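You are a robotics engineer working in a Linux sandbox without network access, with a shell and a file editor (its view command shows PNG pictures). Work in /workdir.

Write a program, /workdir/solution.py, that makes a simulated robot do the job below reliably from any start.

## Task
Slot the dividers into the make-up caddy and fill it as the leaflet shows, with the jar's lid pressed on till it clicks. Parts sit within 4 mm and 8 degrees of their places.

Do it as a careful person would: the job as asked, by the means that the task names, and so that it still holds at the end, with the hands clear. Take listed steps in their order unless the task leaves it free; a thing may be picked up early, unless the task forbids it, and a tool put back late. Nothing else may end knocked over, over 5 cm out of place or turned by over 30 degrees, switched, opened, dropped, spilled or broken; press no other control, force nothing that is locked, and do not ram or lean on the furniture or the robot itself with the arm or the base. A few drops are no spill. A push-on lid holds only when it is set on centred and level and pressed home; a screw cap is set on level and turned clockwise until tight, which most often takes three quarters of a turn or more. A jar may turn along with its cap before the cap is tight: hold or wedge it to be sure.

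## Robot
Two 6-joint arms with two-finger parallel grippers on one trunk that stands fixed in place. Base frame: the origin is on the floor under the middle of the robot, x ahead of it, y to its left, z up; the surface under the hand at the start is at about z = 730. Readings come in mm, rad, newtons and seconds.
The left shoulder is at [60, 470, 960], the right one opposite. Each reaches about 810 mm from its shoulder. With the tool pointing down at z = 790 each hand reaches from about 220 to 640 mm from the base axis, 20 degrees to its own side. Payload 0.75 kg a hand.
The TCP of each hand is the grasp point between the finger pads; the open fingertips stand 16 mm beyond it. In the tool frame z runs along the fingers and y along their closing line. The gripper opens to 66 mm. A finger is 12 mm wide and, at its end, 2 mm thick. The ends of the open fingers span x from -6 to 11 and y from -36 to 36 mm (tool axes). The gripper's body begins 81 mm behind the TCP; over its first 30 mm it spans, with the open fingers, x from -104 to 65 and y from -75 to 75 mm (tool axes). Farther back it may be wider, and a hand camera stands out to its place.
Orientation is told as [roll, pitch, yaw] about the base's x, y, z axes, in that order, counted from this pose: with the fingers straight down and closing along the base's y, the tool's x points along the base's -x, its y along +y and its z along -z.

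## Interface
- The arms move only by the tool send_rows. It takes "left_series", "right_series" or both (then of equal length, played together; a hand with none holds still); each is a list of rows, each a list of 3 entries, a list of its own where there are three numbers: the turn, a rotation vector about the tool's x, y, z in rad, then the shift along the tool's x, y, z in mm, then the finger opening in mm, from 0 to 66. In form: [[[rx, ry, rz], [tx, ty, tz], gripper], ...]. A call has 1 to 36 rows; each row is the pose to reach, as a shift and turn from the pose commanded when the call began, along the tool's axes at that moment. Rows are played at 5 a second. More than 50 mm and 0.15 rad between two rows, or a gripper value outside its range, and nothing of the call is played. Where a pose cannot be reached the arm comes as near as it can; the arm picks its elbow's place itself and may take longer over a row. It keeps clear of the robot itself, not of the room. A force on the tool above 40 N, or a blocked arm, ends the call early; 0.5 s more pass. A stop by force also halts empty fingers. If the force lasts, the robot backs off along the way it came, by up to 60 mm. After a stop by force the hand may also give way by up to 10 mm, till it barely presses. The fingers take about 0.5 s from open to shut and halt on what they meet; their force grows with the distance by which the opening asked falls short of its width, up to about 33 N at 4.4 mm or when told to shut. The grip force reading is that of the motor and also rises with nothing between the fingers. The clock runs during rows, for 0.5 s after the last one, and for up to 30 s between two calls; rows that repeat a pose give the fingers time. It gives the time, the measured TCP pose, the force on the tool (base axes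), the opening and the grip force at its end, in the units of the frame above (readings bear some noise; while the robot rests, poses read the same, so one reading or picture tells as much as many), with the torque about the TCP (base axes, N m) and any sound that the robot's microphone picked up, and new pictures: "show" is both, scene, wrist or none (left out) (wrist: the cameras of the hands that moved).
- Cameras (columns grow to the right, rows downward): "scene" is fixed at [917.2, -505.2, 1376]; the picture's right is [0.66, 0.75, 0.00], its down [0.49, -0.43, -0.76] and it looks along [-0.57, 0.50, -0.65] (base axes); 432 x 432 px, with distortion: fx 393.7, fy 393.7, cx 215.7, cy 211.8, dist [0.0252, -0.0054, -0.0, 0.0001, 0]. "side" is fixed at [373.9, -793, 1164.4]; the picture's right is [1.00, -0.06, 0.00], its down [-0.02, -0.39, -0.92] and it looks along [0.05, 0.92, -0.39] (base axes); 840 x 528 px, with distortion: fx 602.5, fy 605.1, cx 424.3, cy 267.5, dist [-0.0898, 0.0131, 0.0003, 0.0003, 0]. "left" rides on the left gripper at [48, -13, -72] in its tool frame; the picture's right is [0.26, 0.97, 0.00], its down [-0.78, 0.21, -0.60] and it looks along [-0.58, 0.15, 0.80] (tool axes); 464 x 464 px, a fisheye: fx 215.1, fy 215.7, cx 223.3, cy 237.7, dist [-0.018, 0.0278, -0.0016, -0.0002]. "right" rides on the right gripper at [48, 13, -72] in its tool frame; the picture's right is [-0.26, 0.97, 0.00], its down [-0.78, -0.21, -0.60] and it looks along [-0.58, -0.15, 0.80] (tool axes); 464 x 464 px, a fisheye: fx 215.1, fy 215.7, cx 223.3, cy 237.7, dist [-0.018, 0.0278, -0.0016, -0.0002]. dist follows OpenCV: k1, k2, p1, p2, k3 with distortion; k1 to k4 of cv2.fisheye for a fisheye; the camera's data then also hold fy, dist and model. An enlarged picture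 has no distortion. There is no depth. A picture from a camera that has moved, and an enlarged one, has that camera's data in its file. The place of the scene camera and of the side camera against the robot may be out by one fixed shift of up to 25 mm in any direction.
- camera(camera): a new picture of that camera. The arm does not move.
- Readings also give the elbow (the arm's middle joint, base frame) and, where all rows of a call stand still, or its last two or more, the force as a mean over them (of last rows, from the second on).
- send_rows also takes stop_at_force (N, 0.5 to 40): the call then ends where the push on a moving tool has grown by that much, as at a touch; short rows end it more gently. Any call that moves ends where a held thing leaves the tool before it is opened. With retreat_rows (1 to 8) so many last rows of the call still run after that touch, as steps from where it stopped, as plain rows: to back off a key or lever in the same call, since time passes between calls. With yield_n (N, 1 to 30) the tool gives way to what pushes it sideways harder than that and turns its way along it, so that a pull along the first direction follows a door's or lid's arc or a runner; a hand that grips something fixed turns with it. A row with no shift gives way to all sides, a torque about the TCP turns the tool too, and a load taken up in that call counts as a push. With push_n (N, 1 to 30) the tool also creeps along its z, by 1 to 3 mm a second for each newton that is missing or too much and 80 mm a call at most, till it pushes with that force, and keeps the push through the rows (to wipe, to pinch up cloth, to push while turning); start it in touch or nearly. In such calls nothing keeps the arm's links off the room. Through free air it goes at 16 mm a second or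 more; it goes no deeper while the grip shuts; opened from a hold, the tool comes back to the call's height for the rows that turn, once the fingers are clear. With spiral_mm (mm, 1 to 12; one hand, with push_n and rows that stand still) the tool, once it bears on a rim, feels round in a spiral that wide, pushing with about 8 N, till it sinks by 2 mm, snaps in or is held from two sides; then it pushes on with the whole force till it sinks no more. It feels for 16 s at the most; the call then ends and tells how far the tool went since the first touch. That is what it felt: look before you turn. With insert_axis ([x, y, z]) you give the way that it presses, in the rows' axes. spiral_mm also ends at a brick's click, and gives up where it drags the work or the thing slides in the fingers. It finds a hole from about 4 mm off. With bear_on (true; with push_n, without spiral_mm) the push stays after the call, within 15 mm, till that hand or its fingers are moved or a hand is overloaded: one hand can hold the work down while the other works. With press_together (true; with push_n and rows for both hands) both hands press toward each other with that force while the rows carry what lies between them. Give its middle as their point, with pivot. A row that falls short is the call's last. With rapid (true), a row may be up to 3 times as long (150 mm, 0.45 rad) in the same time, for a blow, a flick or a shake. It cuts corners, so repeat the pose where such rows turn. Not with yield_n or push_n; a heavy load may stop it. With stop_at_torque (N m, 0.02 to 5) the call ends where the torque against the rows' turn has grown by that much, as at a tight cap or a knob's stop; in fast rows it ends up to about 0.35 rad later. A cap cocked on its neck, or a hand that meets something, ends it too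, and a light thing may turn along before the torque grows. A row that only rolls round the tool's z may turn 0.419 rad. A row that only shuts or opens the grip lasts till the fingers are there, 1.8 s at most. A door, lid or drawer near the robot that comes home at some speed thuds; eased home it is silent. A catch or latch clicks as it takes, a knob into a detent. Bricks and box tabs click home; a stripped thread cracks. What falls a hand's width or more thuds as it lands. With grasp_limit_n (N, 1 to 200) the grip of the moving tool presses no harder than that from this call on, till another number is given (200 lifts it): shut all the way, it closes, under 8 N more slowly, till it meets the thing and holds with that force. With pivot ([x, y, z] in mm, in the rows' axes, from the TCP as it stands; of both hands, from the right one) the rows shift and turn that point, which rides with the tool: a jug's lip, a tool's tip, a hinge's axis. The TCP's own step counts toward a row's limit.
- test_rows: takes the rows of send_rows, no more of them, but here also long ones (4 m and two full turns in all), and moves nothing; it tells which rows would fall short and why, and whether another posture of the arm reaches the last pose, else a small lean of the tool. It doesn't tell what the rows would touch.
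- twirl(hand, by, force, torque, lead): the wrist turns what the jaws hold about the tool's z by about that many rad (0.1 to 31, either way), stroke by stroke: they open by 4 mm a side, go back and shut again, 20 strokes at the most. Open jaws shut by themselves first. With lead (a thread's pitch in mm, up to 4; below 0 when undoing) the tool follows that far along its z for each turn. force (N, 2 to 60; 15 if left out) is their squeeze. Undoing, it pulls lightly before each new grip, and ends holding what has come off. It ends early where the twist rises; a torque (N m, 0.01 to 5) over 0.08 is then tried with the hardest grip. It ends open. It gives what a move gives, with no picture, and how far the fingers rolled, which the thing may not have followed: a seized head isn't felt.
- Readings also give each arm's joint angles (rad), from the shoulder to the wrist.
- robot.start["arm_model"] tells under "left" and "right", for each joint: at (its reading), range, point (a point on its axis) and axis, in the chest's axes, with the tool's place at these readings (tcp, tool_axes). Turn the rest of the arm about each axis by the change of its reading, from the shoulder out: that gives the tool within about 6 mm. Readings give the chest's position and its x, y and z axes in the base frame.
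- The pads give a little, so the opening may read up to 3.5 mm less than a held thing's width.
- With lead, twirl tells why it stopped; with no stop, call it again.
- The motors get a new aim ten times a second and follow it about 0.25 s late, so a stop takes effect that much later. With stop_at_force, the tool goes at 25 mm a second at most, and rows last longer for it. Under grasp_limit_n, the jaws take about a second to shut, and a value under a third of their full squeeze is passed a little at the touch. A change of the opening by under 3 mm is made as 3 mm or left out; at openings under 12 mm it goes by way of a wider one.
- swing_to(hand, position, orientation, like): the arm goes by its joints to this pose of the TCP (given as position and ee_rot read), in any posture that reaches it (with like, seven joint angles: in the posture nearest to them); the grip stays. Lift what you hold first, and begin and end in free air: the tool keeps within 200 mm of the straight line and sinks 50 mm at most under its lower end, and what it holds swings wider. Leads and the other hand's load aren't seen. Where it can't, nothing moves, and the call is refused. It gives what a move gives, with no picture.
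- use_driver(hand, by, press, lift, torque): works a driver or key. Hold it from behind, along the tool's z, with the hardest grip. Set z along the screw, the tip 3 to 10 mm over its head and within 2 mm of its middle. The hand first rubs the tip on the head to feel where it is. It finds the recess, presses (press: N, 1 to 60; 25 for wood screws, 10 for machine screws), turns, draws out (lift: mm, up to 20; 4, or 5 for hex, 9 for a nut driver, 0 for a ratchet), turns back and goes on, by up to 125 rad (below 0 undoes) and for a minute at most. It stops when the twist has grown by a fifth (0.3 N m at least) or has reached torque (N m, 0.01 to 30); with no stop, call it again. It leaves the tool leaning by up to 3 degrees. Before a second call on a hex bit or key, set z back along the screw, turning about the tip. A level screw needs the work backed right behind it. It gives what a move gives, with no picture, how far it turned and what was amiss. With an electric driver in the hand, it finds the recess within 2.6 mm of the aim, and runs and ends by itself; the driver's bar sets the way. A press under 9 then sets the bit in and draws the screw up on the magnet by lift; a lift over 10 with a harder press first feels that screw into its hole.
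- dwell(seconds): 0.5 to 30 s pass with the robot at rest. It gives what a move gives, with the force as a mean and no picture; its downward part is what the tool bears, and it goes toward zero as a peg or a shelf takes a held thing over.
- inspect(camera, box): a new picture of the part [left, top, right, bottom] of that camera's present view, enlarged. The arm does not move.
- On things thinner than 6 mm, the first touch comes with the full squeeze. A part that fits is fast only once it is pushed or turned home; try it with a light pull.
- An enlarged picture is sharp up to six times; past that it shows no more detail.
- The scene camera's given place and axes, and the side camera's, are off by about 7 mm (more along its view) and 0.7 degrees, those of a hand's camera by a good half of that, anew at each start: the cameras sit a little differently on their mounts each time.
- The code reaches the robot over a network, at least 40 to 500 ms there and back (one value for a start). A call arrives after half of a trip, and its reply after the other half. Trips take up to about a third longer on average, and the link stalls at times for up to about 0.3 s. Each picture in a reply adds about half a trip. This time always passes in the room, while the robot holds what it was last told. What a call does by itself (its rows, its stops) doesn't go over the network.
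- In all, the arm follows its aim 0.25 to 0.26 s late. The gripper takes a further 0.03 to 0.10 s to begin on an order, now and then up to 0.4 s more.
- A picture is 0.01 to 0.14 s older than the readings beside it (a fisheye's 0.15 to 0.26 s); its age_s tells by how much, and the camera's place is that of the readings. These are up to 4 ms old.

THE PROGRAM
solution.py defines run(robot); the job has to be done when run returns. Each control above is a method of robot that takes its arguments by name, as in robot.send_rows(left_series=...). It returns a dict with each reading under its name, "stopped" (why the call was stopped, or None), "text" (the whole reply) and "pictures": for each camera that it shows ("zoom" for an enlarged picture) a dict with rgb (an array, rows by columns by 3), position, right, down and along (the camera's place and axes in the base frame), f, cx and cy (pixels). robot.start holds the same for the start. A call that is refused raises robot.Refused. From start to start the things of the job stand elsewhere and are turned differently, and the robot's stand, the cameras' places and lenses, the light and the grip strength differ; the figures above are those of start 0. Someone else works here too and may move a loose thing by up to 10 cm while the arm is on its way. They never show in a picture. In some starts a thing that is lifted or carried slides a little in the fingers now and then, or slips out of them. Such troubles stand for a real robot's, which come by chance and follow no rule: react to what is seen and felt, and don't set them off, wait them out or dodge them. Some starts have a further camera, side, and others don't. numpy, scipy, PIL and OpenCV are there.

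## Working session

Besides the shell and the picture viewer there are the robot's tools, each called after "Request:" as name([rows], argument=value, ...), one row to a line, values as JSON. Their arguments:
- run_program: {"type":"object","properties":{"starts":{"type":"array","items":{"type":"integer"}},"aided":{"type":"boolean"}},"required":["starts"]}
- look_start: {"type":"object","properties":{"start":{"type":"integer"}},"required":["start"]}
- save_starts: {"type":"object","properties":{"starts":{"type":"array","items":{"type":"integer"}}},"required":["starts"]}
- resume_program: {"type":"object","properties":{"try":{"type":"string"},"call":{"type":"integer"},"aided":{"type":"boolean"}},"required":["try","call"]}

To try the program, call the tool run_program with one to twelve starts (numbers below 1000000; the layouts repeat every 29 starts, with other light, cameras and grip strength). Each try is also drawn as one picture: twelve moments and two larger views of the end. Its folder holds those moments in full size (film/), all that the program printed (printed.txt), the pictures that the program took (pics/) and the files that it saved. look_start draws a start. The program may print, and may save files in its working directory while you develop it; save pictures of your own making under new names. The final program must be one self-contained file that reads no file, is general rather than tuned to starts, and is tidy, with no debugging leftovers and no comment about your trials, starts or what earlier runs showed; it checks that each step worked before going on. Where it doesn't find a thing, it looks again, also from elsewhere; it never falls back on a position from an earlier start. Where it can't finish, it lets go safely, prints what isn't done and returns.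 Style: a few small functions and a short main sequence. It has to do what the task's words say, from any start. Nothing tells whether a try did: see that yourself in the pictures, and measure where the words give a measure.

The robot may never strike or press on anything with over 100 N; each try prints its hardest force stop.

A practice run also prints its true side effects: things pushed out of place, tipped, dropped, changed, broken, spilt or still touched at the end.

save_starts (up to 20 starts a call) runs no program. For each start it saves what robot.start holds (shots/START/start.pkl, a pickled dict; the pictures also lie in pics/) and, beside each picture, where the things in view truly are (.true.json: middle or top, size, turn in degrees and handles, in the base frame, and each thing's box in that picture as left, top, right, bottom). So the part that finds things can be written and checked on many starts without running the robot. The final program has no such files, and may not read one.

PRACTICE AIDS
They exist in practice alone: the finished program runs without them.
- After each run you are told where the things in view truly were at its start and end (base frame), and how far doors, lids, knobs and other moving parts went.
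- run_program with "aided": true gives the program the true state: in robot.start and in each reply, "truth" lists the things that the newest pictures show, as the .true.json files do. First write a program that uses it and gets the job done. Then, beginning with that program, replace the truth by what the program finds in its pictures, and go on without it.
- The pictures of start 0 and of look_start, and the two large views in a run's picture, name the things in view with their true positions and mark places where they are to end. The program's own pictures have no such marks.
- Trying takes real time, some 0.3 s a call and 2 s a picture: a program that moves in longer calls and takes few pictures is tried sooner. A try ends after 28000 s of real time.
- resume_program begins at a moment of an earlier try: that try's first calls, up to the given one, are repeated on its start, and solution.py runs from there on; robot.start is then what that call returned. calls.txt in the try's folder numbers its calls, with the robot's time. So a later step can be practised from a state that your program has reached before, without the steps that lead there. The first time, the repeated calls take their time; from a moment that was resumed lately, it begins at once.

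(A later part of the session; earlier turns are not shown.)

```bash
cd /workdir && cat src/a_geometry.py src/b_parts.py
```

```text
"""Builds the make-up caddy in the leaflet's order, guided by the two hand cameras.

All poses are 4x4 matrices in mm. The parts' shapes are fitted to the edges in the
pictures; this gives where the parts are and where the hands truly are.
"""
import copy
import itertools
import time
from collections import namedtuple
from contextlib import suppress
from functools import cache, cached_property

import cv2
import numpy as np
from numpy.linalg import norm
from scipy.linalg import block_diag
from scipy.spatial import ConvexHull
from scipy.spatial.transform import Rotation

DEG = np.pi / 180
UP = np.array([0.0, 0.0, 1.0])
DOWN = np.diag([-1.0, 1.0, -1.0, 1.0])
DICE = np.random.default_rng(0)


# ---------------------------------------------------------------- poses

def pose(rot=np.eye(3), at=(0, 0, 0)):
    """One pose, or a stack of them."""
    matrix = np.zeros(np.broadcast_shapes(np.shape(rot)[:-2], np.shape(at)[:-1]) + (4, 4))
    matrix[..., :3, :3], matrix[..., :3, 3], matrix[..., 3, 3] = rot, at, 1
    return matrix


def vector(*parts):
    return np.stack(np.broadcast_arrays(*parts), -1).astype(float)


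def turn(x=0.0, y=0.0, z=0.0):
    angles = vector(x, y, z)
    return pose(Rotation.from_rotvec(angles.reshape(-1, 3)).as_matrix().reshape(angles.shape + (3,)))


def shift(x=0.0, y=0.0, z=0.0):
    return pose(at=vector(x, y, z))


def inverse(matrix):
    return np.linalg.inv(matrix)


def apply(matrix, points):
    origin = matrix[..., None, :3, 3] if np.ndim(points) > 1 else matrix[..., :3, 3]
    return points @ np.swapaxes(matrix[..., :3, :3], -1, -2) + origin


def nudged(matrix, step):
    """The pose after a shift step[:3] and a turn step[3:] about its own origin."""
    return pose((turn(*step.T[3:]) @ matrix)[..., :3, :3], matrix[..., :3, 3] + step[..., :3])


def offset(start, end):
    """The step that nudges start into end."""
    rot = Rotation.from_matrix(end[:3, :3] @ start[:3, :3].T)
    return np.r_[end[:3, 3] - start[:3, 3], rot.as_rotvec()]


def unit(vectors):
    return vectors / (norm(vectors, axis=-1, keepdims=True) + 1e-12)


def spread(mm, degrees, frame=np.eye(4)):
    """The covariance of a pose, from its standard deviations along a frame's axes."""
    axes = np.kron(np.eye(2), frame[:3, :3])
    return axes @ np.diag(np.r_[np.ones(3) * mm, np.ones(3) * degrees * DEG] ** 2) @ axes.T


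# ---------------------------------------------------------------- solids

def along_lines(lines, step):
    """Evenly spaced points on line segments, and the lines' directions there."""
    spans = lines[:, 1] - lines[:, 0]
    counts = np.round(norm(spans, axis=1) / step).astype(int)
    which = np.repeat(np.arange(len(lines)), counts)
    share = (np.arange(len(which)) - (np.cumsum(counts) - counts)[which] + 0.5) / counts[which]
    return lines[which, 0] + share[:, None] * spans[which], unit(spans)[which]


class Block:
    """A convex solid with flat faces."""

    def __init__(self, corners, colour):
        self.corners, self.colour = np.unique(np.array(corners, float), axis=0), colour
        planes = np.unique(ConvexHull(self.corners).equations.round(6), axis=0)
        self.normals, self.levels = planes[:, :3], planes[:, 3]
        on = np.abs(self.corners @ self.normals.T + self.levels) < 0.01
        pairs = itertools.combinations(range(len(on)), 2)
        self.lines = self.corners[[[a, b] for a, b in pairs if (on[a] & on[b]).sum() > 1], :]

    def gap(self, points):
        return (self.normals @ points.T + self.levels[:, None]).max(0)

    def hit(self, eye, rays):
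        """Where rays enter the solid (inf for a miss), and the surface normals there."""
        slope = self.normals @ rays.T + 1e-12
        depth = -(self.normals @ eye + self.levels)[:, None] / slope
        entries = np.where(slope < 0, depth, -np.inf)
        enter, leave = entries.max(0), np.where(slope > 0, depth, np.inf).min(0)
        return np.where((0 < enter) & (enter < leave), enter, np.inf), self.normals[entries.argmax(0)]

    def outline(self, eye, step):
        return along_lines(self.lines, step)


class Drum:
    """An upright cylinder or cut cone."""

    def __init__(self, r0, z0, r1, z1, colour, x=0.0, y=0.0):
        self.rings, self.colour, self.axis = ((r0, z0), (r1, z1)), colour, np.array([x, y, 0.0])
        self.z0, self.z1, self.taper = z0, z1, (r1 - r0) / (z1 - z0)
        self.waist = r0 - self.taper * z0
        self.corners = np.vstack([self.ring(r, z, np.arange(4) * np.pi / 2) for r, z in self.rings])

    def ring(self, radius, z, angles):
        return self.axis + np.stack([radius * np.cos(angles), radius * np.sin(angles), z + 0 * angles], 1)

    def gap(self, points):
        x, y, z = (points - self.axis).T
        side = (np.hypot(x, y) - self.waist - self.taper * z) / np.hypot(1, self.taper)
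        return np.maximum(side, np.maximum(self.z0 - z, z - self.z1))

    def hit(self, eye, rays):
        eye, (x, y, z) = eye - self.axis, rays.T
        wide = self.waist + self.taper * eye[2]
        a = x * x + y * y - (self.taper * z) ** 2 + 1e-12
        b = eye[0] * x + eye[1] * y - wide * self.taper * z
        root = b * b - a * (eye[0] ** 2 + eye[1] ** 2 - wide ** 2)
        depth = (-b - np.sqrt(np.abs(root))) / a
        level = eye[2] + depth * z
        normals = unit(np.stack([eye[0] + depth * x, eye[1] + depth * y,
                                 -self.taper * (self.waist + self.taper * level)], 1))
        depth[(root < 0) | (depth < 0) | (level < self.z0) | (level > self.z1)] = np.inf
        for (radius, end), facing in zip(self.rings, (-1, 1)):
            if facing * (eye[2] - end) > 0:
                far = (end - eye[2]) / (z + 1e-12)
                on = (far > 0) & (np.hypot(eye[0] + far * x, eye[1] + far * y) < radius)
                depth[on], normals[on] = far[on], facing * UP
        return depth, normals

    def outline(self, eye, step):
        pieces = []
        for radius, z in self.rings:
            angles = np.linspace(0, 2 * np.pi, int(2 * np.pi * radius / step) + 3, endpoint=False)
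            pieces.append((self.ring(radius, z, angles), self.ring(1, 0, angles + np.pi / 2) - self.axis))
        x, y, z = eye - self.axis
        grazing = (self.waist + self.taper * z) / (np.hypot(x, y) + 1e-9)
        if abs(grazing) < 1:
            angles = np.arctan2(y, x) + np.arccos(grazing) * np.array([-1, 1])
            pieces.append(along_lines(np.stack([self.ring(r, z, angles) for r, z in self.rings], 1), step))
        return [np.vstack(part) for part in zip(*pieces)]


def box(xs, ys, zs, colour):
    return Block(list(itertools.product(xs, ys, zs)), colour)


def plate(outline, ys, colour):
    return Block([(x, y, z) for x, z in outline for y in ys], colour)


def lathe(colour, *profile):
    """Drums along a profile of (radius, height) points."""
    return [Drum(*low, *high, colour) for low, high in zip(profile, profile[1:]) if high[1] > low[1]]


class Thing:
    """A rigid body: its solids, where it is believed to be, and how sure that is."""

    def __init__(self, name, solids, at=np.eye(4)):
        self.name, self.solids, self.pose, self.cov = name, solids, at, spread(1, 1)
        corners = np.vstack([solid.corners for solid in solids])
        self.low, self.high = corners.min(0), corners.max(0)
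        self.middle, self.radius = (self.low + self.high) / 2, norm(self.high - self.low) / 2

    def centre(self):
        return apply(self.pose, self.middle)

    def moved(self, at, cov=None):
        twin = copy.copy(self)
        twin.pose, twin.cov = at, cov
        return twin

    @cached_property
    def skin(self):
        """Scattered points on the surface in random order, their normals and their colours."""
        found = []
        for eye in self.middle + 3 * self.radius * unit(DICE.normal(size=(40, 3))):
            rays = unit(DICE.uniform(self.low, self.high, (40, 3)) - eye)
            depth, colours, normals, _ = trace([self.moved(pose())], eye, rays)
            found.append(np.stack([eye + depth[:, None] * rays, normals, colours], 1)[depth < np.inf])
        return DICE.permutation(np.vstack(found)).transpose(1, 0, 2)

    @cached_property
    def feelers(self):
        """Points that stand for the thing in tests for collisions."""
        points = np.vstack([solid.corners for solid in self.solids]
                           + [solid.outline(UP, 4)[0] for solid in self.solids] + [self.skin[0]])
        return points[np.unique(points // (5 + self.radius / 9), axis=0, return_index=True)[1]]

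    def corners(self):
        return apply(self.pose, np.array(list(itertools.product(*zip(self.low, self.high)))))


def clearance(points, things, limit=20.0):
    """The least gap between each set of points and any of the things, up to a limit."""
    columns = np.ascontiguousarray(points.reshape(-1, 3).T)
    gaps = np.full(columns.shape[1], limit)
    for thing in things:
        low, high = thing.corners().min(0) - limit, thing.corners().max(0) + limit
        near = np.flatnonzero(((columns > low[:, None]) & (columns < high[:, None])).all(0))
        local = (columns.T[near] - thing.pose[:3, 3]) @ thing.pose[:3, :3]
        for solid in thing.solids if len(near) else ():
            gaps[near] = np.minimum(gaps[near], solid.gap(local))
    return gaps.reshape(points.shape[:-1]).min(-1)


def trace(things, eye, rays):
    """For each ray: the depth, colour, normal and identity of the first solid that it meets."""
    depth, which = np.full(len(rays), np.inf), np.zeros(len(rays), int)
    colours, normals = np.full(rays.shape, 90.0), np.zeros(rays.shape)
    for thing in things:
        towards = thing.centre() - eye
        clear = towards @ towards - thing.radius ** 2
        near = np.flatnonzero(rays @ towards > np.sqrt(clear)) if clear > 0 else np.arange(len(rays))
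        rot = thing.pose[:3, :3]
        local_eye, local_rays = (eye - thing.pose[:3, 3]) @ rot, rays[near] @ rot
        for solid in thing.solids if len(near) else ():
            far, facing = solid.hit(local_eye, local_rays)
            first = far < depth[near]
            hits = near[first]
            depth[hits], colours[hits], which[hits] = far[first], solid.colour, id(solid)
            normals[hits] = facing[first] @ rot.T
    return depth, colours, normals, which


def dropped(thing, poses, ground):
    """The poses, raised or lowered till the thing rests on what is under it."""
    sky = 1e5 * UP
    lines = (apply(poses, thing.feelers) - sky).reshape(-1, 3)
    free = np.minimum(trace(ground, sky, unit(lines))[0] - norm(lines, axis=1), 1000)
    return shift(z=-free.reshape(poses.shape[:-2] + (-1,)).min(-1)) @ poses


# ---------------------------------------------------------------- the kit

PURPLE, BEECH, PINE, WALNUT = (172, 149, 186), (240, 200, 150), (240, 195, 130), (160, 100, 68)
WHITE, BLACK, GREY, GOLD, RED = (255, 245, 248), (28, 24, 26), (112, 105, 100), (210, 140, 50), (220, 55, 45)
MINT, TEAL, YELLOW, PINK = (188, 215, 196), (80, 192, 198), (250, 195, 70), (235, 140, 160)
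BLUE, SKY, COPPER, SILVER, OAK = (108, 168, 235), (185, 208, 245), (205, 110, 75), (235, 226, 232), (215, 150, 95)
WELLS = [(14.5, 14.5), (-14.5, 14.5), (14.5, -14.5), (-14.5, -14.5)]

SHAPES = {
    "table": [box((-700, 700), (-200, 560), (-40, -10), BEECH)],
    "trunk": [box((-200, 185), (-610, 610), (775, 833), (60, 60, 60))],
    "board": [box((-360, 360), (-160, 160), (-10, -0.2), BEECH), box((-358, 358), (-158, 158), (-0.2, 0), PURPLE)],
    "socket": [Drum(14, 0, 14, 35, OAK, 325, 115)],
    "rack": [box((x + 3.2 * s, x + 9 * s), (y - 8, y + 8), (0, 12), OAK)
             for x in (-218, -268, -318) for y in (-55, 55) for s in (-1, 1)],
    "leaflet": [Block([(x, y + d, z) for x in (-210, 210) for y, z in ((0, 0), (140, 263)) for d in (0, 3)], WHITE)],
    "tray": [box((-112, 112), (-68, 68), (0, 6), (245, 210, 148))]
    + [box((-120, 120), (68 * s, 76 * s), (0, 32), PINE) for s in (-1, 1)]
    + [box((112 * s, 120 * s), (-68, 68), (0, 32), PINE) for s in (-1, 1)],
    "short divider": [box((-71, 71), (-2.5, 2.5), (0, 18), WALNUT)]
    + [box((3.5 * s, 71 * s), (-2.5, 2.5), (18, 36), WALNUT) for s in (-1, 1)],
    "handle divider": [box(xs, (-3, 3), (0, 18), WALNUT) for xs in ((-115, -41), (-35, 35), (41, 115))]
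    + [box((-115, 115), (-3, 3), (18, 36), WALNUT),
       plate([(-60, 36), (60, 36), (46, 62), (-46, 62)], (-3, 3), WALNUT),
       plate([(-46, 82), (46, 82), (46, 90), (40, 96), (-40, 96), (-46, 90)], (-3, 3), WALNUT)]
    + [box((34 * s, 46 * s), (-3, 3), (62, 82), WALNUT) for s in (-1, 1)],
    "cotton pad jar": lathe(WHITE, (25.5, 0), (27, 1.5), (27, 24)) + lathe(SKY, (27, 24), (27, 48))
    + lathe(WHITE, (27, 48), (27, 52), (24.9, 52), (24.9, 58)) + lathe((218, 210, 210), (21.9, 58), (21.9, 58.05)),
    "toner bottle": lathe(TEAL, (25.5, 0), (27, 1.5), (27, 88), (13, 98)) + lathe(WHITE, (13, 98), (13, 116.5), (11.5, 118)),
    "brush stand": lathe(MINT, (27, 0), (28, 1), (28, 53), (25, 56)) + lathe((40, 65, 45), (7, 56), (7, 56.05)),
    "jar lid": lathe(BLUE, (28, 0), (28, 11.5), (26.5, 13), (9, 13), (9, 25), (7, 27)),
    "blusher brush": lathe(PINK, (6, 0), (6, 78)) + lathe(COPPER, (6.2, 78), (7.4, 100))
    + lathe((130, 80, 55), (7.4, 100), (13, 118), (10.5, 130), (5, 135)),
    "cold cream jar": lathe(PINK, (25, 0), (27.2, 2), (27.2, 42)) + lathe(SILVER, (27.5, 42), (27.5, 56), (25.5, 58)),
    "cologne bottle": lathe(YELLOW, (23.5, 0), (26, 2.5), (26, 14)) + lathe(WHITE, (26, 14), (26, 40.3))
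    + lathe(YELLOW, (26, 40.3), (26, 49.5), (20.5, 57.5), (8.5, 60), (8.5, 63)) + lathe(BLACK, (13, 62.5), (13, 82), (11, 84)),
    "lipstick holder": [box((-29, 29), (-29, 29), (0, 52), WHITE)]
    + [Drum(10.7, 52, 10.7, 52.05, GREY, x, y) for x, y in WELLS],
    "gold lipstick": lathe(BLACK, (10, 0), (10, 30)) + lathe(RED, (10, 30), (10, 34))
    + lathe(GOLD, (10, 34), (10, 68.5), (8.5, 70)),
}
STABLE = [name for name in SHAPES if "divider" not in name and name != "blusher brush"]


def fingers(opening):
    """The pointed ends of both fingers, in the tool frame."""
    corners = [*itertools.product((-1.7, 8.2), (0.2, 2), [15.9]), *itertools.product((-19, 18.3), (4.8, 23.3), [-34])]
    return [Block([(x, s * (y + opening / 2), z) for x, y, z in corners], BLACK) for s in (-1, 1)]


def palm(opening, side):
    """The rest of the gripper, in the tool frame."""
    knuckle = [(-21, -33), (20, -33), (26, -42), (26, -52), (19, -70), (-21, -70), (-29, -52), (-29, -42)]
    return [plate(knuckle, (s * (opening / 2 + 5), s * (opening / 2 + 29)), BLACK) for s in (-1, 1)] + [
        box((-28, 28), (-76, 76), (-97, -70), BLACK), box((-36, 26), (-26, 26), (-215, -97), BLACK),
        plate([(-36, -105), (-36, -135), (-75, -135), (-115, -114), (-104, -92)], (-22, 22), BLACK),
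        box((28, 65), (side * -26, 0), (-94, -69), BLACK)]
```

```bash
cd /workdir && cat src/c_vision.py src/d_search.py
```

```text
# ---------------------------------------------------------------- fitting shapes to pictures

TONES = np.array([[0.2, 0.35, 0.1], [0.8, -0.8, 0.0], [0.4, 0.4, -0.8]], np.float32)
Match = namedtuple("Match", "share count cov")


def shaded(colours, normals):
    return colours * (0.62 + 0.38 * normals[..., 2:])


def brightened(rgb):
    gain = 225 / max(np.percentile(rgb[::4, ::4], 99), 10)
    return rgb if gain < 1.2 else cv2.bilateralFilter(cv2.convertScaleAbs(rgb, alpha=gain), 7, 9 * gain, 2)


class View:
    """A picture, its lens, the camera's believed pose, and the things that ride in the camera's frame."""

    def __init__(self, picture, at, cov, riders=()):
        self.rgb, self.pose, self.cov, self.riders = brightened(picture["rgb"]), at, cov, riders
        self.focal = np.array([picture["f"], picture.get("fy", picture["f"])])
        self.middle = np.array([picture["cx"], picture["cy"]]) - 0.5
        self.fisheye = picture.get("model") == "fisheye"
        self.angles = np.linspace(0, 1.45, 3000)
        self.radii = np.tan(self.angles)
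        if self.fisheye:
            self.radii = self.angles * np.polyval([*picture["dist"][::-1], 1], self.angles ** 2)

    def project(self, points):
        local = (points - self.pose[:3, 3]) @ self.pose[:3, :3]
        off = np.hypot(local[..., 0], local[..., 1]) + 1e-9
        radius = np.interp(np.arctan2(off, local[..., 2]), self.angles, self.radii)
        return self.middle + self.focal * local[..., :2] * (radius / off)[..., None]

    def rays(self, pixels):
        flat = (pixels - self.middle) / self.focal
        angle = np.interp(norm(flat, axis=-1, keepdims=True), self.radii, self.angles)
        return np.concatenate([unit(flat) * np.sin(angle), np.cos(angle)], -1) @ self.pose[:3, :3].T

    def shows(self, pixels, margin=4):
        size = np.array(self.rgb.shape[1::-1])
        inside = ((pixels > margin) & (pixels < size - 1 - margin)).all(-1)
        return inside & (norm(pixels - self.middle, axis=-1) < 1.12 * self.focal[0] - margin) if self.fisheye else inside

    def sample(self, image, pixels):
        return cv2.remap(image, pixels.astype(np.float32), None, cv2.INTER_LINEAR, borderMode=cv2.BORDER_REPLICATE)

    def expect(self, things, pixels):
        """The depth, shaded colour and solid that each pixel should show."""
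        things = things + [rider.moved(self.pose @ rider.pose) for rider in self.riders]
        depth, colours, normals, which = trace(things, self.pose[:3, 3], self.rays(pixels.reshape(-1, 2)))
        return depth, shaded(colours, normals), which


class Edges:
    """The edges that some things should show in a view, and the picture's contrast across each."""

    def __init__(self, view, things, others, reach):
        eye, pieces = view.pose[:3, 3], []
        for index, thing in enumerate(things):
            local_eye = apply(inverse(thing.pose), eye)
            step = max(5 * norm(local_eye - thing.middle) / view.focal[0], thing.radius / 25)
            for solid in thing.solids:
                local, tangents = solid.outline(local_eye, step)
                pieces.append((local, apply(thing.pose, local), tangents @ thing.pose[:3, :3].T,
                               np.full(len(local), index), np.full(len(local), id(solid))))
        local, points, tangents, owner, solid = (np.concatenate(part) for part in zip(*pieces))
        pixels = view.project(points)
        across = unit(view.project(points + 0.2 * tangents) - pixels)[:, ::-1] * (1, -1)
        keep = np.flatnonzero(view.shows(pixels))
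        probes = pixels[keep] + np.array([0, -0.8, 0.8])[:, None, None] * across[keep]
        depth, colour, which = view.expect(things + others, probes)
        colour, which = colour.reshape(3, -1, 3), which.reshape(3, -1)
        change = (colour[2] - colour[1]) @ TONES.T
        seen = ((depth[:len(keep)] > norm(points[keep] - eye, axis=1) - 1) & (norm(change, axis=1) > 32)
                & (which[1:] == solid[keep]).any(0))
        keep = keep[seen]
        self.view, self.local, self.owner = view, local[keep], owner[keep]
        self.pixels, self.across = pixels[keep], across[keep]
        self.grain = 0.3 * view.focal[0] / norm(points[keep] - eye, axis=1)
        self.find_peaks(unit(change[seen]), reach)

    def find_peaks(self, expected, reach):
        """Finds, across each edge, the colour steps of the expected kind."""
        steps = np.arange(-reach - 2, reach + 2.1, 0.5)
        self.places, self.strength = np.zeros((2, len(expected), len(steps) - 6))
        if not len(expected):
            return
        spots = self.pixels[:, None] + steps[:, None] * self.across[:, None]
        along, image = self.across[:, None, ::-1] * (1, -1), self.view.rgb.astype(np.float32)
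        profile = sum(self.view.sample(image, spots + k * along) for k in (-1.2, 0, 1.2)) @ TONES.T / 3
        slope = (profile[:, 4:] + profile[:, 3:-1] - profile[:, 1:-3] - profile[:, :-4]) / 2
        size = norm(slope, axis=2)
        alike = np.einsum("nsc,nc->ns", unit(slope), expected)[:, 1:-1]
        before, here, after = size[:, :-2], size[:, 1:-1], size[:, 2:]
        peak = (here > before) & (here >= after) & (here > 7) & (alike > 0.1) & self.view.shows(spots[:, 3:-3], 2)
        self.places = steps[3:-3] + 0.25 * peak * (after - before) / np.maximum(2 * here - before - after, 1e-6)
        self.strength = peak * (0.3 + 0.7 * alike) * here / (here + 25)

    def match(self, things, blur):
        """The edges' world points, how many pixels each is off its best peak, and that peak's weight."""
        poses = np.array([thing.pose for thing in things])[self.owner]
        points = np.einsum("nij,nj->ni", poses[:, :3, :3], self.local) + poses[:, :3, 3]
        misses = self.places - ((self.view.project(points) - self.pixels) * self.across).sum(1)[:, None]
        weights = self.strength * np.exp(-0.5 * (misses / np.hypot(blur, self.grain)[:, None]) ** 2)
        best = np.arange(len(points)), weights.argmax(1)
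        return points, misses[best], weights[best]

    def equations(self, things, blur):
        """How each edge's miss changes with its thing's pose and with the camera's."""
        points, misses, weights = self.match(things, blur)
        moved = self.view.project(points[:, None] + 0.1 * np.eye(3)) - self.view.project(points)[:, None]
        slope = 10 * np.einsum("nkc,nc->nk", moved, self.across)
        origins = np.array([thing.pose[:3, 3] for thing in things])[self.owner]
        by_thing = np.hstack([slope, np.cross(points - origins, slope)])
        by_camera = -np.hstack([slope, np.cross(points - self.view.pose[:3, 3], slope)])
        return by_thing, by_camera, misses, weights


def fit(views, things, others, blurs=(6, 2.5, 1.2)):
    """Moves cameras and things, within their covariances, till the edges agree with the pictures.

    Returns for each of them the share of its edges that were found, their number, and its new covariance.
    """
    bodies = things + views
    believed, size = [body.pose for body in bodies], 6 * len(bodies)
    prior = np.zeros((size, size))
    for i, body in enumerate(bodies):
        prior[6 * i:6 * i + 6, 6 * i:6 * i + 6] = inverse(body.cov)
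    for blur in blurs:
        all_edges = [Edges(view, things, others, np.ceil(2.5 * blur)) for view in views]
        for shrink in (1, 0.85, 0.7, 0.6):
            info = prior.copy()
            pull = prior @ np.concatenate([offset(body.pose, at) for body, at in zip(bodies, believed)])
            for i, edges in enumerate(all_edges):
                by_thing, by_camera, misses, weights = edges.equations(things, blur * shrink)
                rows = np.zeros((len(misses), len(bodies), 6))
                rows[np.arange(len(misses)), edges.owner], rows[:, len(things) + i] = by_thing, by_camera
                rows, weights = rows.reshape(-1, size), weights / np.hypot(blur * shrink, edges.grain) ** 2
                info += rows.T @ (rows * weights[:, None])
                pull += rows.T @ (weights * misses)
            for body, step in zip(bodies, np.linalg.solve(info, pull).reshape(-1, 6)):
                body.pose = nudged(body.pose, step)
    found = np.concatenate([edges.match(things, 0.9)[2] > 0.12 for edges in all_edges])
    owners = np.vstack([vector(edges.owner, len(things) + i) for i, edges in enumerate(all_edges)])
    own, cov = [found[(owners == i).any(1)] for i in range(len(bodies))], inverse(info)
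    return {body: Match(own[i].sum() / (len(own[i]) + 1), len(own[i]), cov[6 * i:6 * i + 6, 6 * i:6 * i + 6])
            for i, body in enumerate(bodies)}


# ---------------------------------------------------------------- searching

BOARD_TOP = 740


def camera_pose(picture):
    axes = np.stack([picture["right"], picture["down"], picture["along"]], 1)
    return pose(Rotation.from_matrix(axes).as_matrix(), picture["position"])


def find_board(pictures):
    """The rough pose of the work board: the rectangle that covers the most purple."""
    cell, half = 5, 130
    xs, ys = np.meshgrid(*[cell * np.arange(-half, half + 1)] * 2)
    floor = np.stack([xs, ys, 0 * xs], -1)
    votes = np.zeros(xs.shape, np.float32)
    centre = shift(450, 0, BOARD_TOP)
    for picture in pictures:
        view = View(picture, camera_pose(picture), None)
        pixels = view.project(apply(centre, floor))
        red, green, blue = view.sample(view.rgb, pixels).astype(float).transpose(2, 0, 1)
        purple = (red + blue > 2.16 * green) & (blue > 1.06 * green) & (red > 0.95 * green) & (green > 50)
        wood = (red > 1.15 * blue) & (green > 1.03 * blue) & (green > 90)
        votes += view.shows(pixels) * (purple - 0.7 * wood)
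    options = []
    for heading in np.arange(-140, -39):
        rotation = cv2.getRotationMatrix2D((half, half), float(heading), 1)
        cover = cv2.blur(cv2.warpAffine(votes, rotation, votes.shape), (720 // cell + 1, 320 // cell + 1),
                         borderType=cv2.BORDER_CONSTANT)
        options.append((cover.max(), centre @ turn(z=heading * DEG) @ shift(*floor.reshape(-1, 3)[cover.argmax()])))
    return max(options, key=lambda option: option[0])[1]


def tint(colours):
    """Colours in a space where shading matters little."""
    red, green, blue = np.moveaxis(np.float32(colours), -1, 0)
    total = red + green + blue + 75
    return 2 * np.stack([np.arcsinh(13 * (red + blue - 2 * green) / total), np.arcsinh(7 * (red - blue) / total),
                         np.log(total)])


def likeness(seen, expected):
    purple, warm, light = seen - tint(expected)
    return -np.log1p((purple ** 2 + warm ** 2 + (np.abs(light) - 0.4).clip(0) ** 2).clip(max=9))


class Evidence:
    """A view set against what the known things alone would show."""

    def __init__(self, view, known):
        self.view, self.columns = view, len(view.rgb) // 2
        self.pixels = vector(*np.meshgrid(*[2 * np.arange(self.columns)] * 2)).reshape(-1, 2)
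        self.depth, expected, _ = view.expect(known, self.pixels)
        self.depth[~view.shows(self.pixels)] = 0
        self.seen = tint(cv2.blur(view.rgb, (3, 3))[::2, ::2].reshape(-1, 3))
        plain = (self.depth > 0) & (expected.sum(1) > 400)
        if plain.any():
            self.seen -= np.median(self.seen[:, plain] - tint(expected[plain]), 1)[:, None]
        self.usual = np.maximum(likeness(self.seen, expected), np.where(self.depth < np.inf, -9, -1))

    def explain(self, thing):
        depth, expected, _ = self.view.expect([thing], self.pixels)
        front = (depth < self.depth + 1) & (depth < np.inf)
        self.depth[front], self.usual[front] = depth[front], likeness(self.seen[:, front], expected[front]).clip(-0.5)

    def index(self, points):
        """The pixel of each point, and whether the point would be in sight."""
        column, row = np.moveaxis((self.view.project(points) / 2 + 0.5).astype(int).clip(0, self.columns - 1), -1, 0)
        index = row * self.columns + column
        return index, self.depth[index] + 3 > norm(points - self.view.pose[:3, 3], axis=-1)


def support(evidence, thing, poses, count=120, rivals=False):
    """For each pose, how much better the thing would explain the colours. Of rivals, a larger image counts more."""
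    points, normals, colours = thing.skin[:, :count]
    points, normals = apply(poses, points), apply(pose(poses[..., :3, :3]), normals)
    gain = weight = 0
    for one in evidence:
        index, visible = one.index(points)
        lines = (one.view.pose[:3, 3] - points) / 350
        shown = visible * np.einsum("...i,...i", normals, lines).clip(0) / (np.einsum("...i,...i", lines, lines) ** 1.5 + 0.1)
        gain += (shown * (likeness(one.seen[:, index], shaded(colours, normals)) - one.usual[index])).mean(-1)
        weight += shown.mean(-1)
    return gain / (0.15 + (np.mean(weight) if rivals else weight))


def suspects(evidence, thing, ground):
    """Rough poses, upright, tilted and lying, where the views show something unexplained; the likeliest first."""
    grid = vector(*np.meshgrid(np.arange(-560, 561, 8), np.arange(-200, 451, 8), (3, thing.middle[2]))).reshape(-1, 2, 3)
    odd = seen = 0
    for one in evidence:
        index, visible = one.index(grid)
        odd, seen = odd + visible * one.usual[index].clip(-1.2), seen + visible
    places = grid[np.argsort((odd / (seen + 0.7)).min(1))[:int(450 + 5 * thing.radius)], 0]
    places[:, 2] = 1e7 - trace(ground, 1e7 * UP, unit(places - 1e7 * UP))[0].clip(max=1e7 + 10)
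    found = []
    for lean, count in ((0, 3), (np.pi / 2, 5))[:1 if thing.name == "leaflet" else 2]:
        poses = turn(z=DICE.uniform(0, 2 * np.pi, (count, len(places)))) @ turn(x=lean) @ shift(*-thing.middle)
        poses = (shift(*places.T) @ shift(z=thing.high[1] if lean else thing.middle[2]) @ poses).reshape(-1, 4, 4)
        scores, middles = support(evidence, thing, poses, 24) + 0.15 * (lean == 0), apply(poses, thing.middle)
        for _ in range(4):
            best = scores.argmax()
            found += [(scores[best] - 0.1 * (lean == 0), poses[best], 0.2)] + [(scores[best], poses[best], 0)] * (lean == 0)
            scores[norm(middles - middles[best], axis=1) < 25] = -9
    return [entry[1:] for entry in sorted(found, key=lambda entry: -entry[0])]


def improve(evidence, thing, wobble, ground):
    """Shakes a resting thing's pose till it explains the colours best."""
    poses = np.array([thing.pose @ shift(*thing.middle)] * 6)
    sizes = np.array([thing.radius / 5, thing.radius / 5, 0, wobble, wobble, 0.4])
    for scale in 0.75 ** np.arange(6):
        poses = nudged(np.repeat(poses, 12, 0), DICE.normal(0, scale, (72, 6)) * sizes)
        resting = dropped(thing, poses @ shift(*-thing.middle), ground)
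        scores = support(evidence, thing, resting, 80 + int(thing.radius), True) - apply(resting, thing.middle)[:, 2] / 80
        poses = poses[np.argsort(-scores)[:6]]
    thing.pose = dropped(thing, poses[0] @ shift(*-thing.middle), ground)


def tilt(at):
    return np.arccos(np.clip(at[2, 2], -1, 1))


def upright(at):
    return pose(at=at[:3, 3]) @ turn(z=np.arctan2(at[1, 0], at[0, 0]))


def refine(views, thing, known):
    """Fits a resting thing to its edges, and returns the share of them that was found."""
    slack, blurs = thing.radius / 8, np.geomspace(3 + thing.radius / 20, 1.2, 4)
    if tilt(thing.pose) > 0.01:
        thing.cov = spread(slack, 8)
        share = fit(views, [thing], known, blurs)[thing].share
        if tilt(thing.pose) > 6 * DEG:
            return share
    thing.pose, thing.cov = dropped(thing, upright(thing.pose), known), spread((slack, slack, 0.05), (0.05, 0.05, 8))
    return fit(views, [thing], known, blurs)[thing].share


def plausible(thing, known):
    """Whether a thing can rest like that: outside the others, and aslant only on uneven ground."""
    nearby = shift(x=[0, 25, -25, 0, 0], y=[0, 0, 0, 25, -25]) @ thing.pose
    rises = dropped(thing, nearby, known)[:, 2, 3] - thing.pose[2, 3]
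    propped = np.ptp(rises) > 3 or abs(np.sin(2 * tilt(thing.pose))) < 0.2
    return propped and tilt(thing.pose) < 2 and rises[0] > -7 and clearance(apply(thing.pose, thing.feelers), known) > -6


def find(evidence, thing, known):
    """The pose where a thing's colours and edges are seen best, and how good that is."""
    best, merit = None, 0
    for at, wobble in suspects(evidence, thing, known)[:7]:
        twin = thing.moved(at)
        nearest = sorted(evidence, key=lambda one: norm(one.view.pose[:3, 3] - at[:3, 3])
                         - 500 * one.index(twin.centre())[1])[:4 + int(thing.radius / 35)]
        improve(nearest, twin, wobble, known)
        share = refine([one.view for one in nearest], twin, known)
        colours = support(evidence, twin, twin.pose)
        if share + 0.15 * colours > merit and colours > -0.1 and plausible(twin, known):
            best, merit = twin.pose, share + 0.15 * colours
            if share > (0.85 if tilt(best) else 0.72):
                break
    return best, merit


def search(views, things, known):
    """Looks for things anywhere on the table, and settles the clear cases first. Returns those that it found."""
    evidence, found = [Evidence(view, known) for view in views], []
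    for need, thing in itertools.product((0.85, 0.7), things):
        at, merit = (None, 0) if thing in found else find(evidence, thing, known + found)
        if merit > need or merit > 0.76 and tilt(at) == 0:
            thing.pose = at
            found.append(thing)
            for one in evidence:
                one.explain(thing)
    return found


def check(views, thing, at, known):
    """How well the views show a thing at a pose."""
    twin = thing.moved(at, spread(0.5, 0.5))
    return fit(views, [twin], known, (2, 1.2))[twin]
```

```bash
cd /workdir && cat src/e_arm.py src/f_plan.py
```

```text
# ---------------------------------------------------------------- the arms

UPPER_ARM, FOREARM, HAND = (59.55, 0, 300), 300, 199.7
LOWEST, HIGHEST = np.array([-2.6, -1.5, 0.64, -1.9, 0.3, -2.8]), np.array([2.6, 1.15, 2.75, 1.9, 2.05, 2.8])
FRICTION = np.array([2.8, 9, 10, 4.5, 5.3, 3]) / 1e3
DRAG, GIVE = np.array([[0, 21, 0, 0, 0, 0], [0, 4.3, 3.4, 9.5, 8.7, 0]]) / 1e6
FIRST_DOUBT = block_diag(spread((25, 25, 4), (0.5, 0.5, 3)), np.eye(6) * (2 * DEG) ** 2, spread(1.5, 0.4))
RUN_UP = 0.004
FAST, BRISK, SLOW = 42, 14, 6


class Trouble(Exception):
    """A step did not go as planned."""


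def forward(joints):
    """The tool's pose as seen from the shoulder."""
    waist, shoulder, elbow, twist, wrist, roll = np.moveaxis(joints, -1, 0)
    return (turn(z=waist) @ turn(y=shoulder) @ shift(*UPPER_ARM) @ turn(y=elbow) @ turn(z=twist)
            @ shift(z=FOREARM) @ turn(y=wrist) @ turn(z=roll) @ shift(z=HAND))


def backward(tool):
    """The joint angles for a tool pose; where that is out of reach, the arm stays a little bent."""
    x, y, z = np.moveaxis(apply(tool, -HAND * UP), -1, 0)
    upper, kink = norm(UPPER_ARM), np.arctan2(UPPER_ARM[0], UPPER_ARM[2])
    bend = np.arccos(np.clip((x * x + y * y + z * z - upper ** 2 - FOREARM ** 2) / (2 * upper * FOREARM), -1, 0.94))
    slope = np.arctan2(np.hypot(x, y), z) - np.arctan2(FOREARM * np.sin(bend), upper + FOREARM * np.cos(bend))
    rest = turn(y=-slope - bend) @ turn(z=-np.arctan2(y, x)) @ tool
    return vector(np.arctan2(y, x), slope - kink, bend + kink, np.arctan2(rest[..., 1, 2], rest[..., 0, 2]),
                  np.arccos(rest[..., 2, 2].clip(-1, 1)), np.arctan2(rest[..., 2, 1], -rest[..., 2, 0]))


def lead(joints, trend, push=0):
    """How far the commands must lead the joints, against friction and weight, and to push down with a force."""
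    heights = forward(joints + 1e-4 * np.eye(7, 6))[:, 2, 3]
    levers = (heights[:6] - heights[6]) / 1e-4
    return GIVE * (5.7 - push) * levers + trend * (FRICTION + DRAG * np.abs(levers))


def between(start, end, step=15):
    """Poses along the straight way from one pose to another."""
    change = offset(start, end)
    count = int(max(norm(change[:3]), 100 * norm(change[3:])) / step) + 1
    return nudged(start, np.outer(np.arange(1, count + 1) / count, change))


class Arm:
    """One arm in the board's frame, with what the pictures have taught about its errors."""

    def __init__(self, robot, name, base):
        self.robot, self.name, self.side = robot, name, 1 if name == "left" else -1
        self.base, self.shoulder = base, shift(60, 470 * self.side, 960)
        self.errors, self.doubt = np.zeros(18), FIRST_DOUBT
        self.load, self.grip, self.hold, self.opening, self.exit, self.clicked = None, None, pose(), 66, UP, False
        self.read(robot.start)
        self.aim, self.trend = self.joints, np.zeros(6)
        self.command = self.joints + lead(self.joints, 0) * 0.75
        self.mount = inverse(self.shoulder @ forward(self.joints)) @ camera_pose(robot.start["pictures"][name])
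        self.mount[:3, 3] = 48, -13 * self.side, -73.6

    @property
    def outward(self):
        return self.base[:3, 1] * self.side

    def read(self, reply):
        rot = Rotation.from_euler("xyz", reply[self.name + "_ee_rot"]).as_matrix() * (-1, 1, -1)
        self.joints = backward(inverse(self.shoulder) @ pose(rot, reply[self.name + "_position"]))
        self.width, self.force = reply[self.name + "_opening"], reply[self.name + "_force"]
        self.clicked |= "snap" in reply["text"] or "click" in reply["text"]

    def ends(self, errors):
        """The true pose of the shoulder, and the true tool as seen from the nominal one."""
        return nudged(self.base @ self.shoulder, errors[..., :6]), nudged(pose(), errors[..., 12:])

    def tool(self, joints=None, change=0):
        errors = self.errors + change
        shoulder, tip = self.ends(errors)
        return shoulder @ forward((self.joints if joints is None else joints) + errors[..., 6:12]) @ tip

    def solve(self, tool):
        shoulder, tip = self.ends(self.errors)
        return backward(inverse(shoulder) @ tool @ inverse(tip)) - self.errors[6:12]

    def sensitivity(self, joints):
        """The camera's pose, and how that changes with the arm's errors."""
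        cameras = self.tool(joints, 1e-5 * np.eye(19, 18)) @ self.mount
        return cameras[-1], np.array([offset(cameras[-1], camera) for camera in cameras[:-1]]).T / 1e-5

    def view(self, picture, joints):
        camera, slopes = self.sensitivity(joints)
        jaws = Thing("jaws", fingers(self.width) + palm(self.width, self.side)[:2], inverse(self.mount))
        load = [self.load.moved(jaws.pose @ self.hold)] if self.load else []
        return View(picture, camera, slopes @ self.doubt @ slopes.T, [jaws] + load)

    def learn(self, view, cov, joints):
        """Updates the arm's errors from a camera pose that was fitted to a picture."""
        camera, slopes = self.sensitivity(joints)
        gain = self.doubt @ slopes.T @ inverse(view.cov)
        self.errors = self.errors + gain @ offset(camera, view.pose)
        self.doubt = self.doubt - gain @ (view.cov - cov) @ gain.T

    def forget(self, travel):
        """Lets the doubt grow with the joints' travel."""
        drift = block_diag(spread(0.3, 0.01), np.eye(6) * (0.03 * DEG) ** 2, spread(0.5, 0.12))
        self.doubt = self.doubt + drift * min(0.1 + 2 * travel, 1)

    def find_mount(self, pictures):
        """Finds the camera's place on the gripper from pictures of the open fingers."""
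        tips, steps = Thing("fingers", fingers(66), DOWN), []
        rest = Thing("knuckles and backdrop", palm(66, self.side)[:2] + [Drum(900, 50, 900, 60, WHITE)], DOWN)
        tips.cov = spread(1e-3, 1e-3)
        for picture in pictures:
            view = View(picture, DOWN @ self.mount, spread(3, 0.25))
            fit([view], [tips], [rest], (8, 4, 2, 1.2))
            steps.append(offset(self.mount, DOWN @ view.pose))
        self.mount = nudged(self.mount, np.median(steps, 0))

    def send(self, commands):
        steps = [offset(pose(), step) for step in inverse(forward(self.command)) @ forward(commands)]
        rows = [[step[3:].tolist(), step[:3].tolist(), float(self.opening)] for step in steps]
        try:
            reply = self.robot.send_rows(**{self.name + "_series": rows})
        except self.robot.Refused as refusal:
            raise Trouble(refusal)
        self.command = commands[-1]
        self.read(reply)
        if reply["stopped"]:
            self.command = self.aim = self.joints
            raise Trouble(reply["stopped"])

    def follow(self, path, pace):
        """Goes through joint positions, easing in and out, at up to pace mm a row."""
        commands, costs, self.trend = [self.command], [0], np.zeros(6)
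        self.forget(norm(path[-1] - self.aim))
        for joints in path:
            change = offset(forward(self.aim), forward(joints))
            self.trend = (self.trend * (self.trend * (joints - self.aim) > 0) + (joints - self.aim) / RUN_UP).clip(-1, 1)
            commands += [at + lead(at, self.trend) for at in (self.aim, joints)]
            costs += [30 * norm(commands[-2] - commands[-3]), max(norm(change[:3]), 330 * norm(change[3:])) / pace]
            self.aim = joints
        clock = np.cumsum(np.array(costs) + 1e-6)
        ticks = clock[-1] * (1 - np.cos(np.linspace(0, np.pi, int(clock[-1] * np.pi / 2) + 3)[1:])) / 2
        rows = vector(*[np.interp(ticks, clock, angles) for angles in np.transpose(commands)])
        for first in range(0, len(rows), 36):
            self.send(rows[first:first + 36])

    def line(self, target, pace):
        self.follow(self.solve(between(self.tool(self.aim), target)), pace)

    def settle(self, gain=1.0):
        """Notes how far the free arm has come to rest off its aim, so that the next move makes up for it."""
        self.command = self.command + gain * (self.joints - self.aim)

    def approach(self, target, out, play):
        """Comes to a pose against a direction, and again till the readings are within play of it."""
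        goal, probe = self.solve(target), self.hold[:3, 3] if self.load else np.zeros(3)
        for attempt in range(4):
            *way, before = self.solve(between(self.tool(self.aim), shift(*8 * out) @ target))
            self.follow([*way, before - RUN_UP * np.sign(goal - before), goal], BRISK)
            self.settle(1 / (1.3 + attempt / 2))
            miss = apply(self.tool(), probe) - apply(target, probe)
            if norm(miss - 0.6 * out * (miss @ out)) < play:
                return

    def push(self, force):
        self.send(np.linspace(self.command, self.aim + lead(self.aim, self.trend, force), 4)[1:])

    def set_jaws(self, opening):
        self.opening = opening
        self.send(np.array([self.command] * 3))

    def grips(self):
        return -4.5 < self.width - self.grip.width < 3 and self.width > 2

    def snap(self):
        """A picture, taken once the arm has come to rest."""
        time.sleep(0.3)
        return self.robot.camera(camera=self.name)["pictures"][self.name]

    def zoom(self, points):
        """An enlarged picture of some points."""
        view = self.view(self.robot.start["pictures"][self.name], self.joints)
        pixels = view.project(points)
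        half = np.clip(np.ptp(pixels, axis=0).max() / 2 + 20, 40, 130)
        middle = ((pixels.min(0) + pixels.max(0)) / 2).clip(half + 20, len(view.rgb) - half - 20)
        frame = np.r_[middle - half, middle + half].astype(int).tolist()
        return self.robot.inspect(camera=self.name, box=frame)["pictures"]["zoom"]

    def over(self, point):
        """The joint angles that hold the tool straight down at a point, or as near to it as the arm reaches."""
        x, y, _ = point - apply(self.base, self.shoulder[:3, 3])
        return self.solve(shift(*point) @ turn(z=(np.arctan2(y, x) + np.pi / 2) / 2) @ DOWN)

    def body(self):
        return Thing("hand", fingers(self.width) + palm(self.width, self.side), self.tool())


# ---------------------------------------------------------------- planning

HARD = 9
PADS = np.array([3, 0, 10])
LEANS = np.r_[-140:-70:15, -72:73:8, 80:141:15] * DEG
Grip = namedtuple("Grip", "x z width opening")

GRIPS = {
    "short divider": [Grip(x, 22, 5, 20) for x in (-16, 16, -44, 44)],
    "handle divider": [Grip(x, z, 6, 24) for x, z in ((0, 87), (-38, 82), (38, 82))],
    "cotton pad jar": [Grip(0, z, 54, 66) for z in (44, 14)],
    "toner bottle": [Grip(0, 106, 26, 42), Grip(0, 72, 54, 66), Grip(0, 35, 54, 66)],
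    "brush stand": [Grip(0, z, 56, 66) for z in (45, 14)],
    "jar lid": [Grip(0, 22, 18, 34), Grip(0, 9, 56, 66)],
    "blusher brush": [Grip(0, z, 12, 40) for z in (68, 86, 46, 20)],
    "cold cream jar": [Grip(0, z, 55, 66) for z in (46, 14)],
    "cologne bottle": [Grip(0, 70, 26, 40), Grip(0, 35, 52, 66), Grip(0, 16, 52, 66)],
    "lipstick holder": [Grip(0, z, 58, 66) for z in (44, 14)],
    "gold lipstick": [Grip(0, z, 20, 30) for z in (53, 59, 35, 16)],
}


def spins(name):
    """The turns about its own axis that leave a part's shape the same."""
    count = {"short divider": 2, "handle divider": 2, "lipstick holder": 4}.get(name, 24)
    return turn(z=np.arange(count) * 2 * np.pi / count)


@cache
def hand_feelers(width, opening, side):
    """Points on the open hand, and on its fingers when shut to a width."""
    return np.vstack([Thing("hand", [solid]).feelers for solid in fingers(width) + fingers(opening) + palm(opening, side)])


@cache
def grasps(name):
    """All grips and leans in which the hand fits round a part, with the tool's pose on the part."""
    found = []
    for grip in GRIPS[name]:
        tools = shift(grip.x, 0, grip.z) @ turn(y=np.pi - LEANS) @ shift(*-PADS)
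        gaps = clearance(apply(tools, hand_feelers(grip.width + 4, grip.opening, 1)), [Thing(name, SHAPES[name])])
        found += [(grip, lean, tool) for lean, tool, gap in zip(LEANS, tools, gaps) if gap > 0.5]
    grips, leans, tools = zip(*found)
    return grips, np.array(leans), np.array(tools)


def crowding(gap):
    return np.where(gap > -0.7, 3 / np.maximum(gap, 0.5) + 12 * (0.5 - gap).clip(0), np.inf)


def strain(arm, tools):
    """How near tool poses are to full stretch and to the joints' limits; inf beyond them."""
    joints = arm.solve(tools)
    room = np.minimum(joints - LOWEST, HIGHEST - joints).min(-1)
    costs = 0.2 / (np.abs(room) + 0.15) + 0.1 * (joints[..., 3::2] ** 2).sum(-1) + 0.6 / joints[..., 2] ** 4
    return np.where(room > 0, costs, np.inf)


def effort(arm, tools, grip, out, obstacles):
    """How awkward it is to come to tool poses against a direction; inf where it cannot be done."""
    ways = shift(*np.outer(out, (0, 30, 90)))[:, None] @ tools
    costs = strain(arm, ways).max(0)
    costs[(tools[:, :3, 2] @ out > -0.25) | (np.abs(tools[:, :3, 1] @ out) > 0.55)] = np.inf
    sound = costs < np.inf
    if sound.any():
        points = apply(ways[:2, sound], hand_feelers(grip.width, grip.opening, arm.side))
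        costs[sound] += crowding(clearance(points, obstacles).min(0))
    return costs


def passing(givers, takers):
    """How awkward it is for two hands, in these poses on a part, to hold it at once."""
    outline = Thing("hand", [plate(solid.corners[:, ::2], (-9, 9), BLACK) for solid in fingers(0)[1:] + palm(0, 1)[1:]])
    points = np.unique(outline.feelers * (1, 0, 1), axis=0)
    return 3 + 4 * crowding(clearance(apply(inverse(givers) @ takers, points), [outline]) - 4)


@cache
def handovers(name):
    tools = grasps(name)[2]
    return passing(tools[:, None, None], turn(z=[0, np.pi])[:, None] @ tools).min(1)


def free_spots(part, obstacles):
    """Poses on the mat where a part can be stood for a while."""
    poses = shift(*np.mgrid[-320:321:20, -120:121:20].reshape(2, -1))
    standing = [thing for thing in obstacles if thing.name not in ("table", "board")]
    room = clearance(apply(poses, np.outer((8, 25, 60), UP)), standing, 70.0) - part.high[0]
    room -= norm(poses[:, :2, 3] - (0, -100), axis=1) / 10
    spots = []
    while len(spots) < 4 and room.max() > 0 and part.name in STABLE:
        spots.append(poses[room.argmax()])
        room[norm(poses[:, :2, 3] - spots[-1][:2, 3], axis=1) < 70] = 0
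    return [spot @ turn(z=angle * DEG) for spot in spots for angle in ((0, 30, 60) if "holder" in part.name else (0,))]


def meeting(arms, tools):
    """A pose in the air where both hands, in these poses on a part, get at it from their own sides."""
    poses = arms[0].base @ shift(400, 0, BOARD_TOP + 240) @ pose(Rotation.random(3000, DICE).as_matrix())
    poses = poses @ shift(*-tools[0][:3, 3])
    costs = 0
    for arm, tool in zip(arms, tools):
        pointing = (inverse(arm.base) @ poses @ tool)[:, :3, 2]
        costs += strain(arm, poses @ tool) + pointing @ (0, 3 * arm.side, 1)
    return poses[costs.argmin()]


class Step(namedtuple("Step", "part base seat stops play force", defaults=((0,), 3, 3))):
    """A part's seat on a base; the heights above it of the rim and of further checks; the play; the push home."""

    def goal(self, height=0):
        return shift(z=height) @ self.base.pose @ self.seat


class Route:
    """The easiest way for a step's part: straight to its seat, or changing grip on the mat or in the air."""

    def __init__(self, arms, step, obstacles):
        self.arms, self.step, self.part, self.obstacles = arms, step, step.part, obstacles
        self.grips, leans, self.tools = grasps(self.part.name)
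        self.spins, self.spots = spins(self.part.name), None
        unhandy = ((leans - 25 * DEG) / (45 * DEG)) ** 2 + [
            0.2 * GRIPS[self.part.name].index(grip) + (grip.x / 25) ** 2 for grip in self.grips]
        self.to_go = {arm: self.efforts(arm, step.goal()).min(1) + unhandy for arm in arms}

    def efforts(self, arm, at, out=UP, extra=()):
        """The effort of holding the part at a pose, by grasp and spin."""
        costs = []
        for grip in dict.fromkeys(self.grips):
            tools = at @ self.spins @ self.tools[[one is grip for one in self.grips], None]
            costs.append(effort(arm, tools.reshape(-1, 4, 4), grip, out, [*self.obstacles, *extra]))
        return np.concatenate(costs).reshape(-1, len(self.spins))

    def add_detours(self):
        poses = free_spots(self.part, self.obstacles)
        tables = [{arm: self.efforts(arm, at).min(1) for arm in self.arms} for at in poses]
        for arm, other in [self.arms, self.arms[::-1]] * 3:
            onward = [3 + min((table[taker] + self.to_go[taker]).min() for taker in self.arms) for table in tables]
            by_air = (handovers(self.part.name) + self.to_go[other]).min(1)
            self.to_go[arm] = np.min([self.to_go[arm], by_air] + [table[arm] + rest for table, rest in zip(tables, onward)], 0)
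        self.spots = list(zip(poses, onward))

    def choose(self, offers):
        """The cheapest offer. Detours are weighed only if the straight way is hard."""
        best = min(offers(), key=lambda offer: offer[0])
        if self.spots is None and best[0] > 6:
            self.add_detours()
            return self.choose(offers)
        return best

    def grasp(self, giver=None):
        """The cost, arm, grip, tool pose on the part and way out for taking it, from a giver if there is one."""
        def offers():
            for arm in [arm for arm in self.arms if arm is not giver]:
                out, extra = (arm.outward, [giver.body()]) if giver else (UP, [])
                costs = self.efforts(arm, self.part.pose, out, extra) + self.to_go[arm][:, None]
                index, spin = np.unravel_index(costs.argmin(), costs.shape)
                yield costs.min(), arm, self.grips[index], self.spins[spin] @ self.tools[index], out
        return self.choose(offers)

    def next_stop(self, arm, other, toll):
        """The cost, kind and pose of the next stop for the part in an arm's hand. A detour costs a toll."""
        held = inverse(arm.hold)

        def offers():
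            for at, onward in [(self.step.goal(), 0)] + [(at, rest + toll) for at, rest in self.spots or ()]:
                costs = effort(arm, at @ self.spins @ held, arm.grip, UP, self.obstacles)
                yield costs.min() + onward, "spot" if onward else "goal", at @ self.spins[costs.argmin()]
            if self.spots is not None:
                takers = turn(z=np.arctan2(-held[0, 1], held[1, 1]) + [0, np.pi])[:, None] @ self.tools
                costs = passing(held, takers) + self.to_go[other]
                yield costs.min() + toll, "air", meeting((arm, other), (held, takers.reshape(-1, 4, 4)[costs.argmin()]))
        return self.choose(offers)


def rehearse(things, steps):
    """Twins of things, standing as they will after some steps."""
    scene = {thing: thing.moved(thing.pose) for thing in things}
    for step in steps:
        scene[step.part].pose = scene[step.base].pose @ step.seat
    return scene


def difficulty(arms, things, steps):
    """The cost of the last of some steps, once the others are done."""
    scene, last = rehearse(things, steps[:-1]), steps[-1]
    return Route(arms, last._replace(part=scene.pop(last.part), base=scene[last.base]), [*scene.values()]).grasp()[0]


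def clearing(arms, things, board, steps):
    """Steps that first stand aside the parts that would be hard to get at, or in the way, when their turn comes."""
    asides = []
    for count, step in enumerate(steps, 1):
        cost = difficulty(arms, things, asides + steps[:count])
        near = sorted((later.part for later in steps[count:]), key=lambda part: norm(part.centre() - step.part.centre()))
        for part in [step.part, *near[:2], step.part]:
            if cost < HARD or any(aside.part is part for aside in asides):
                continue
            for spot in free_spots(part, [*rehearse(things, asides).values()])[:1]:
                trial = asides + [Step(part, board, spot)]
                first, then = difficulty(arms, things, trial), difficulty(arms, things, trial + steps[:count])
                if first < np.inf and first + then <= cost:
                    asides, cost = trial, then
    return asides
```

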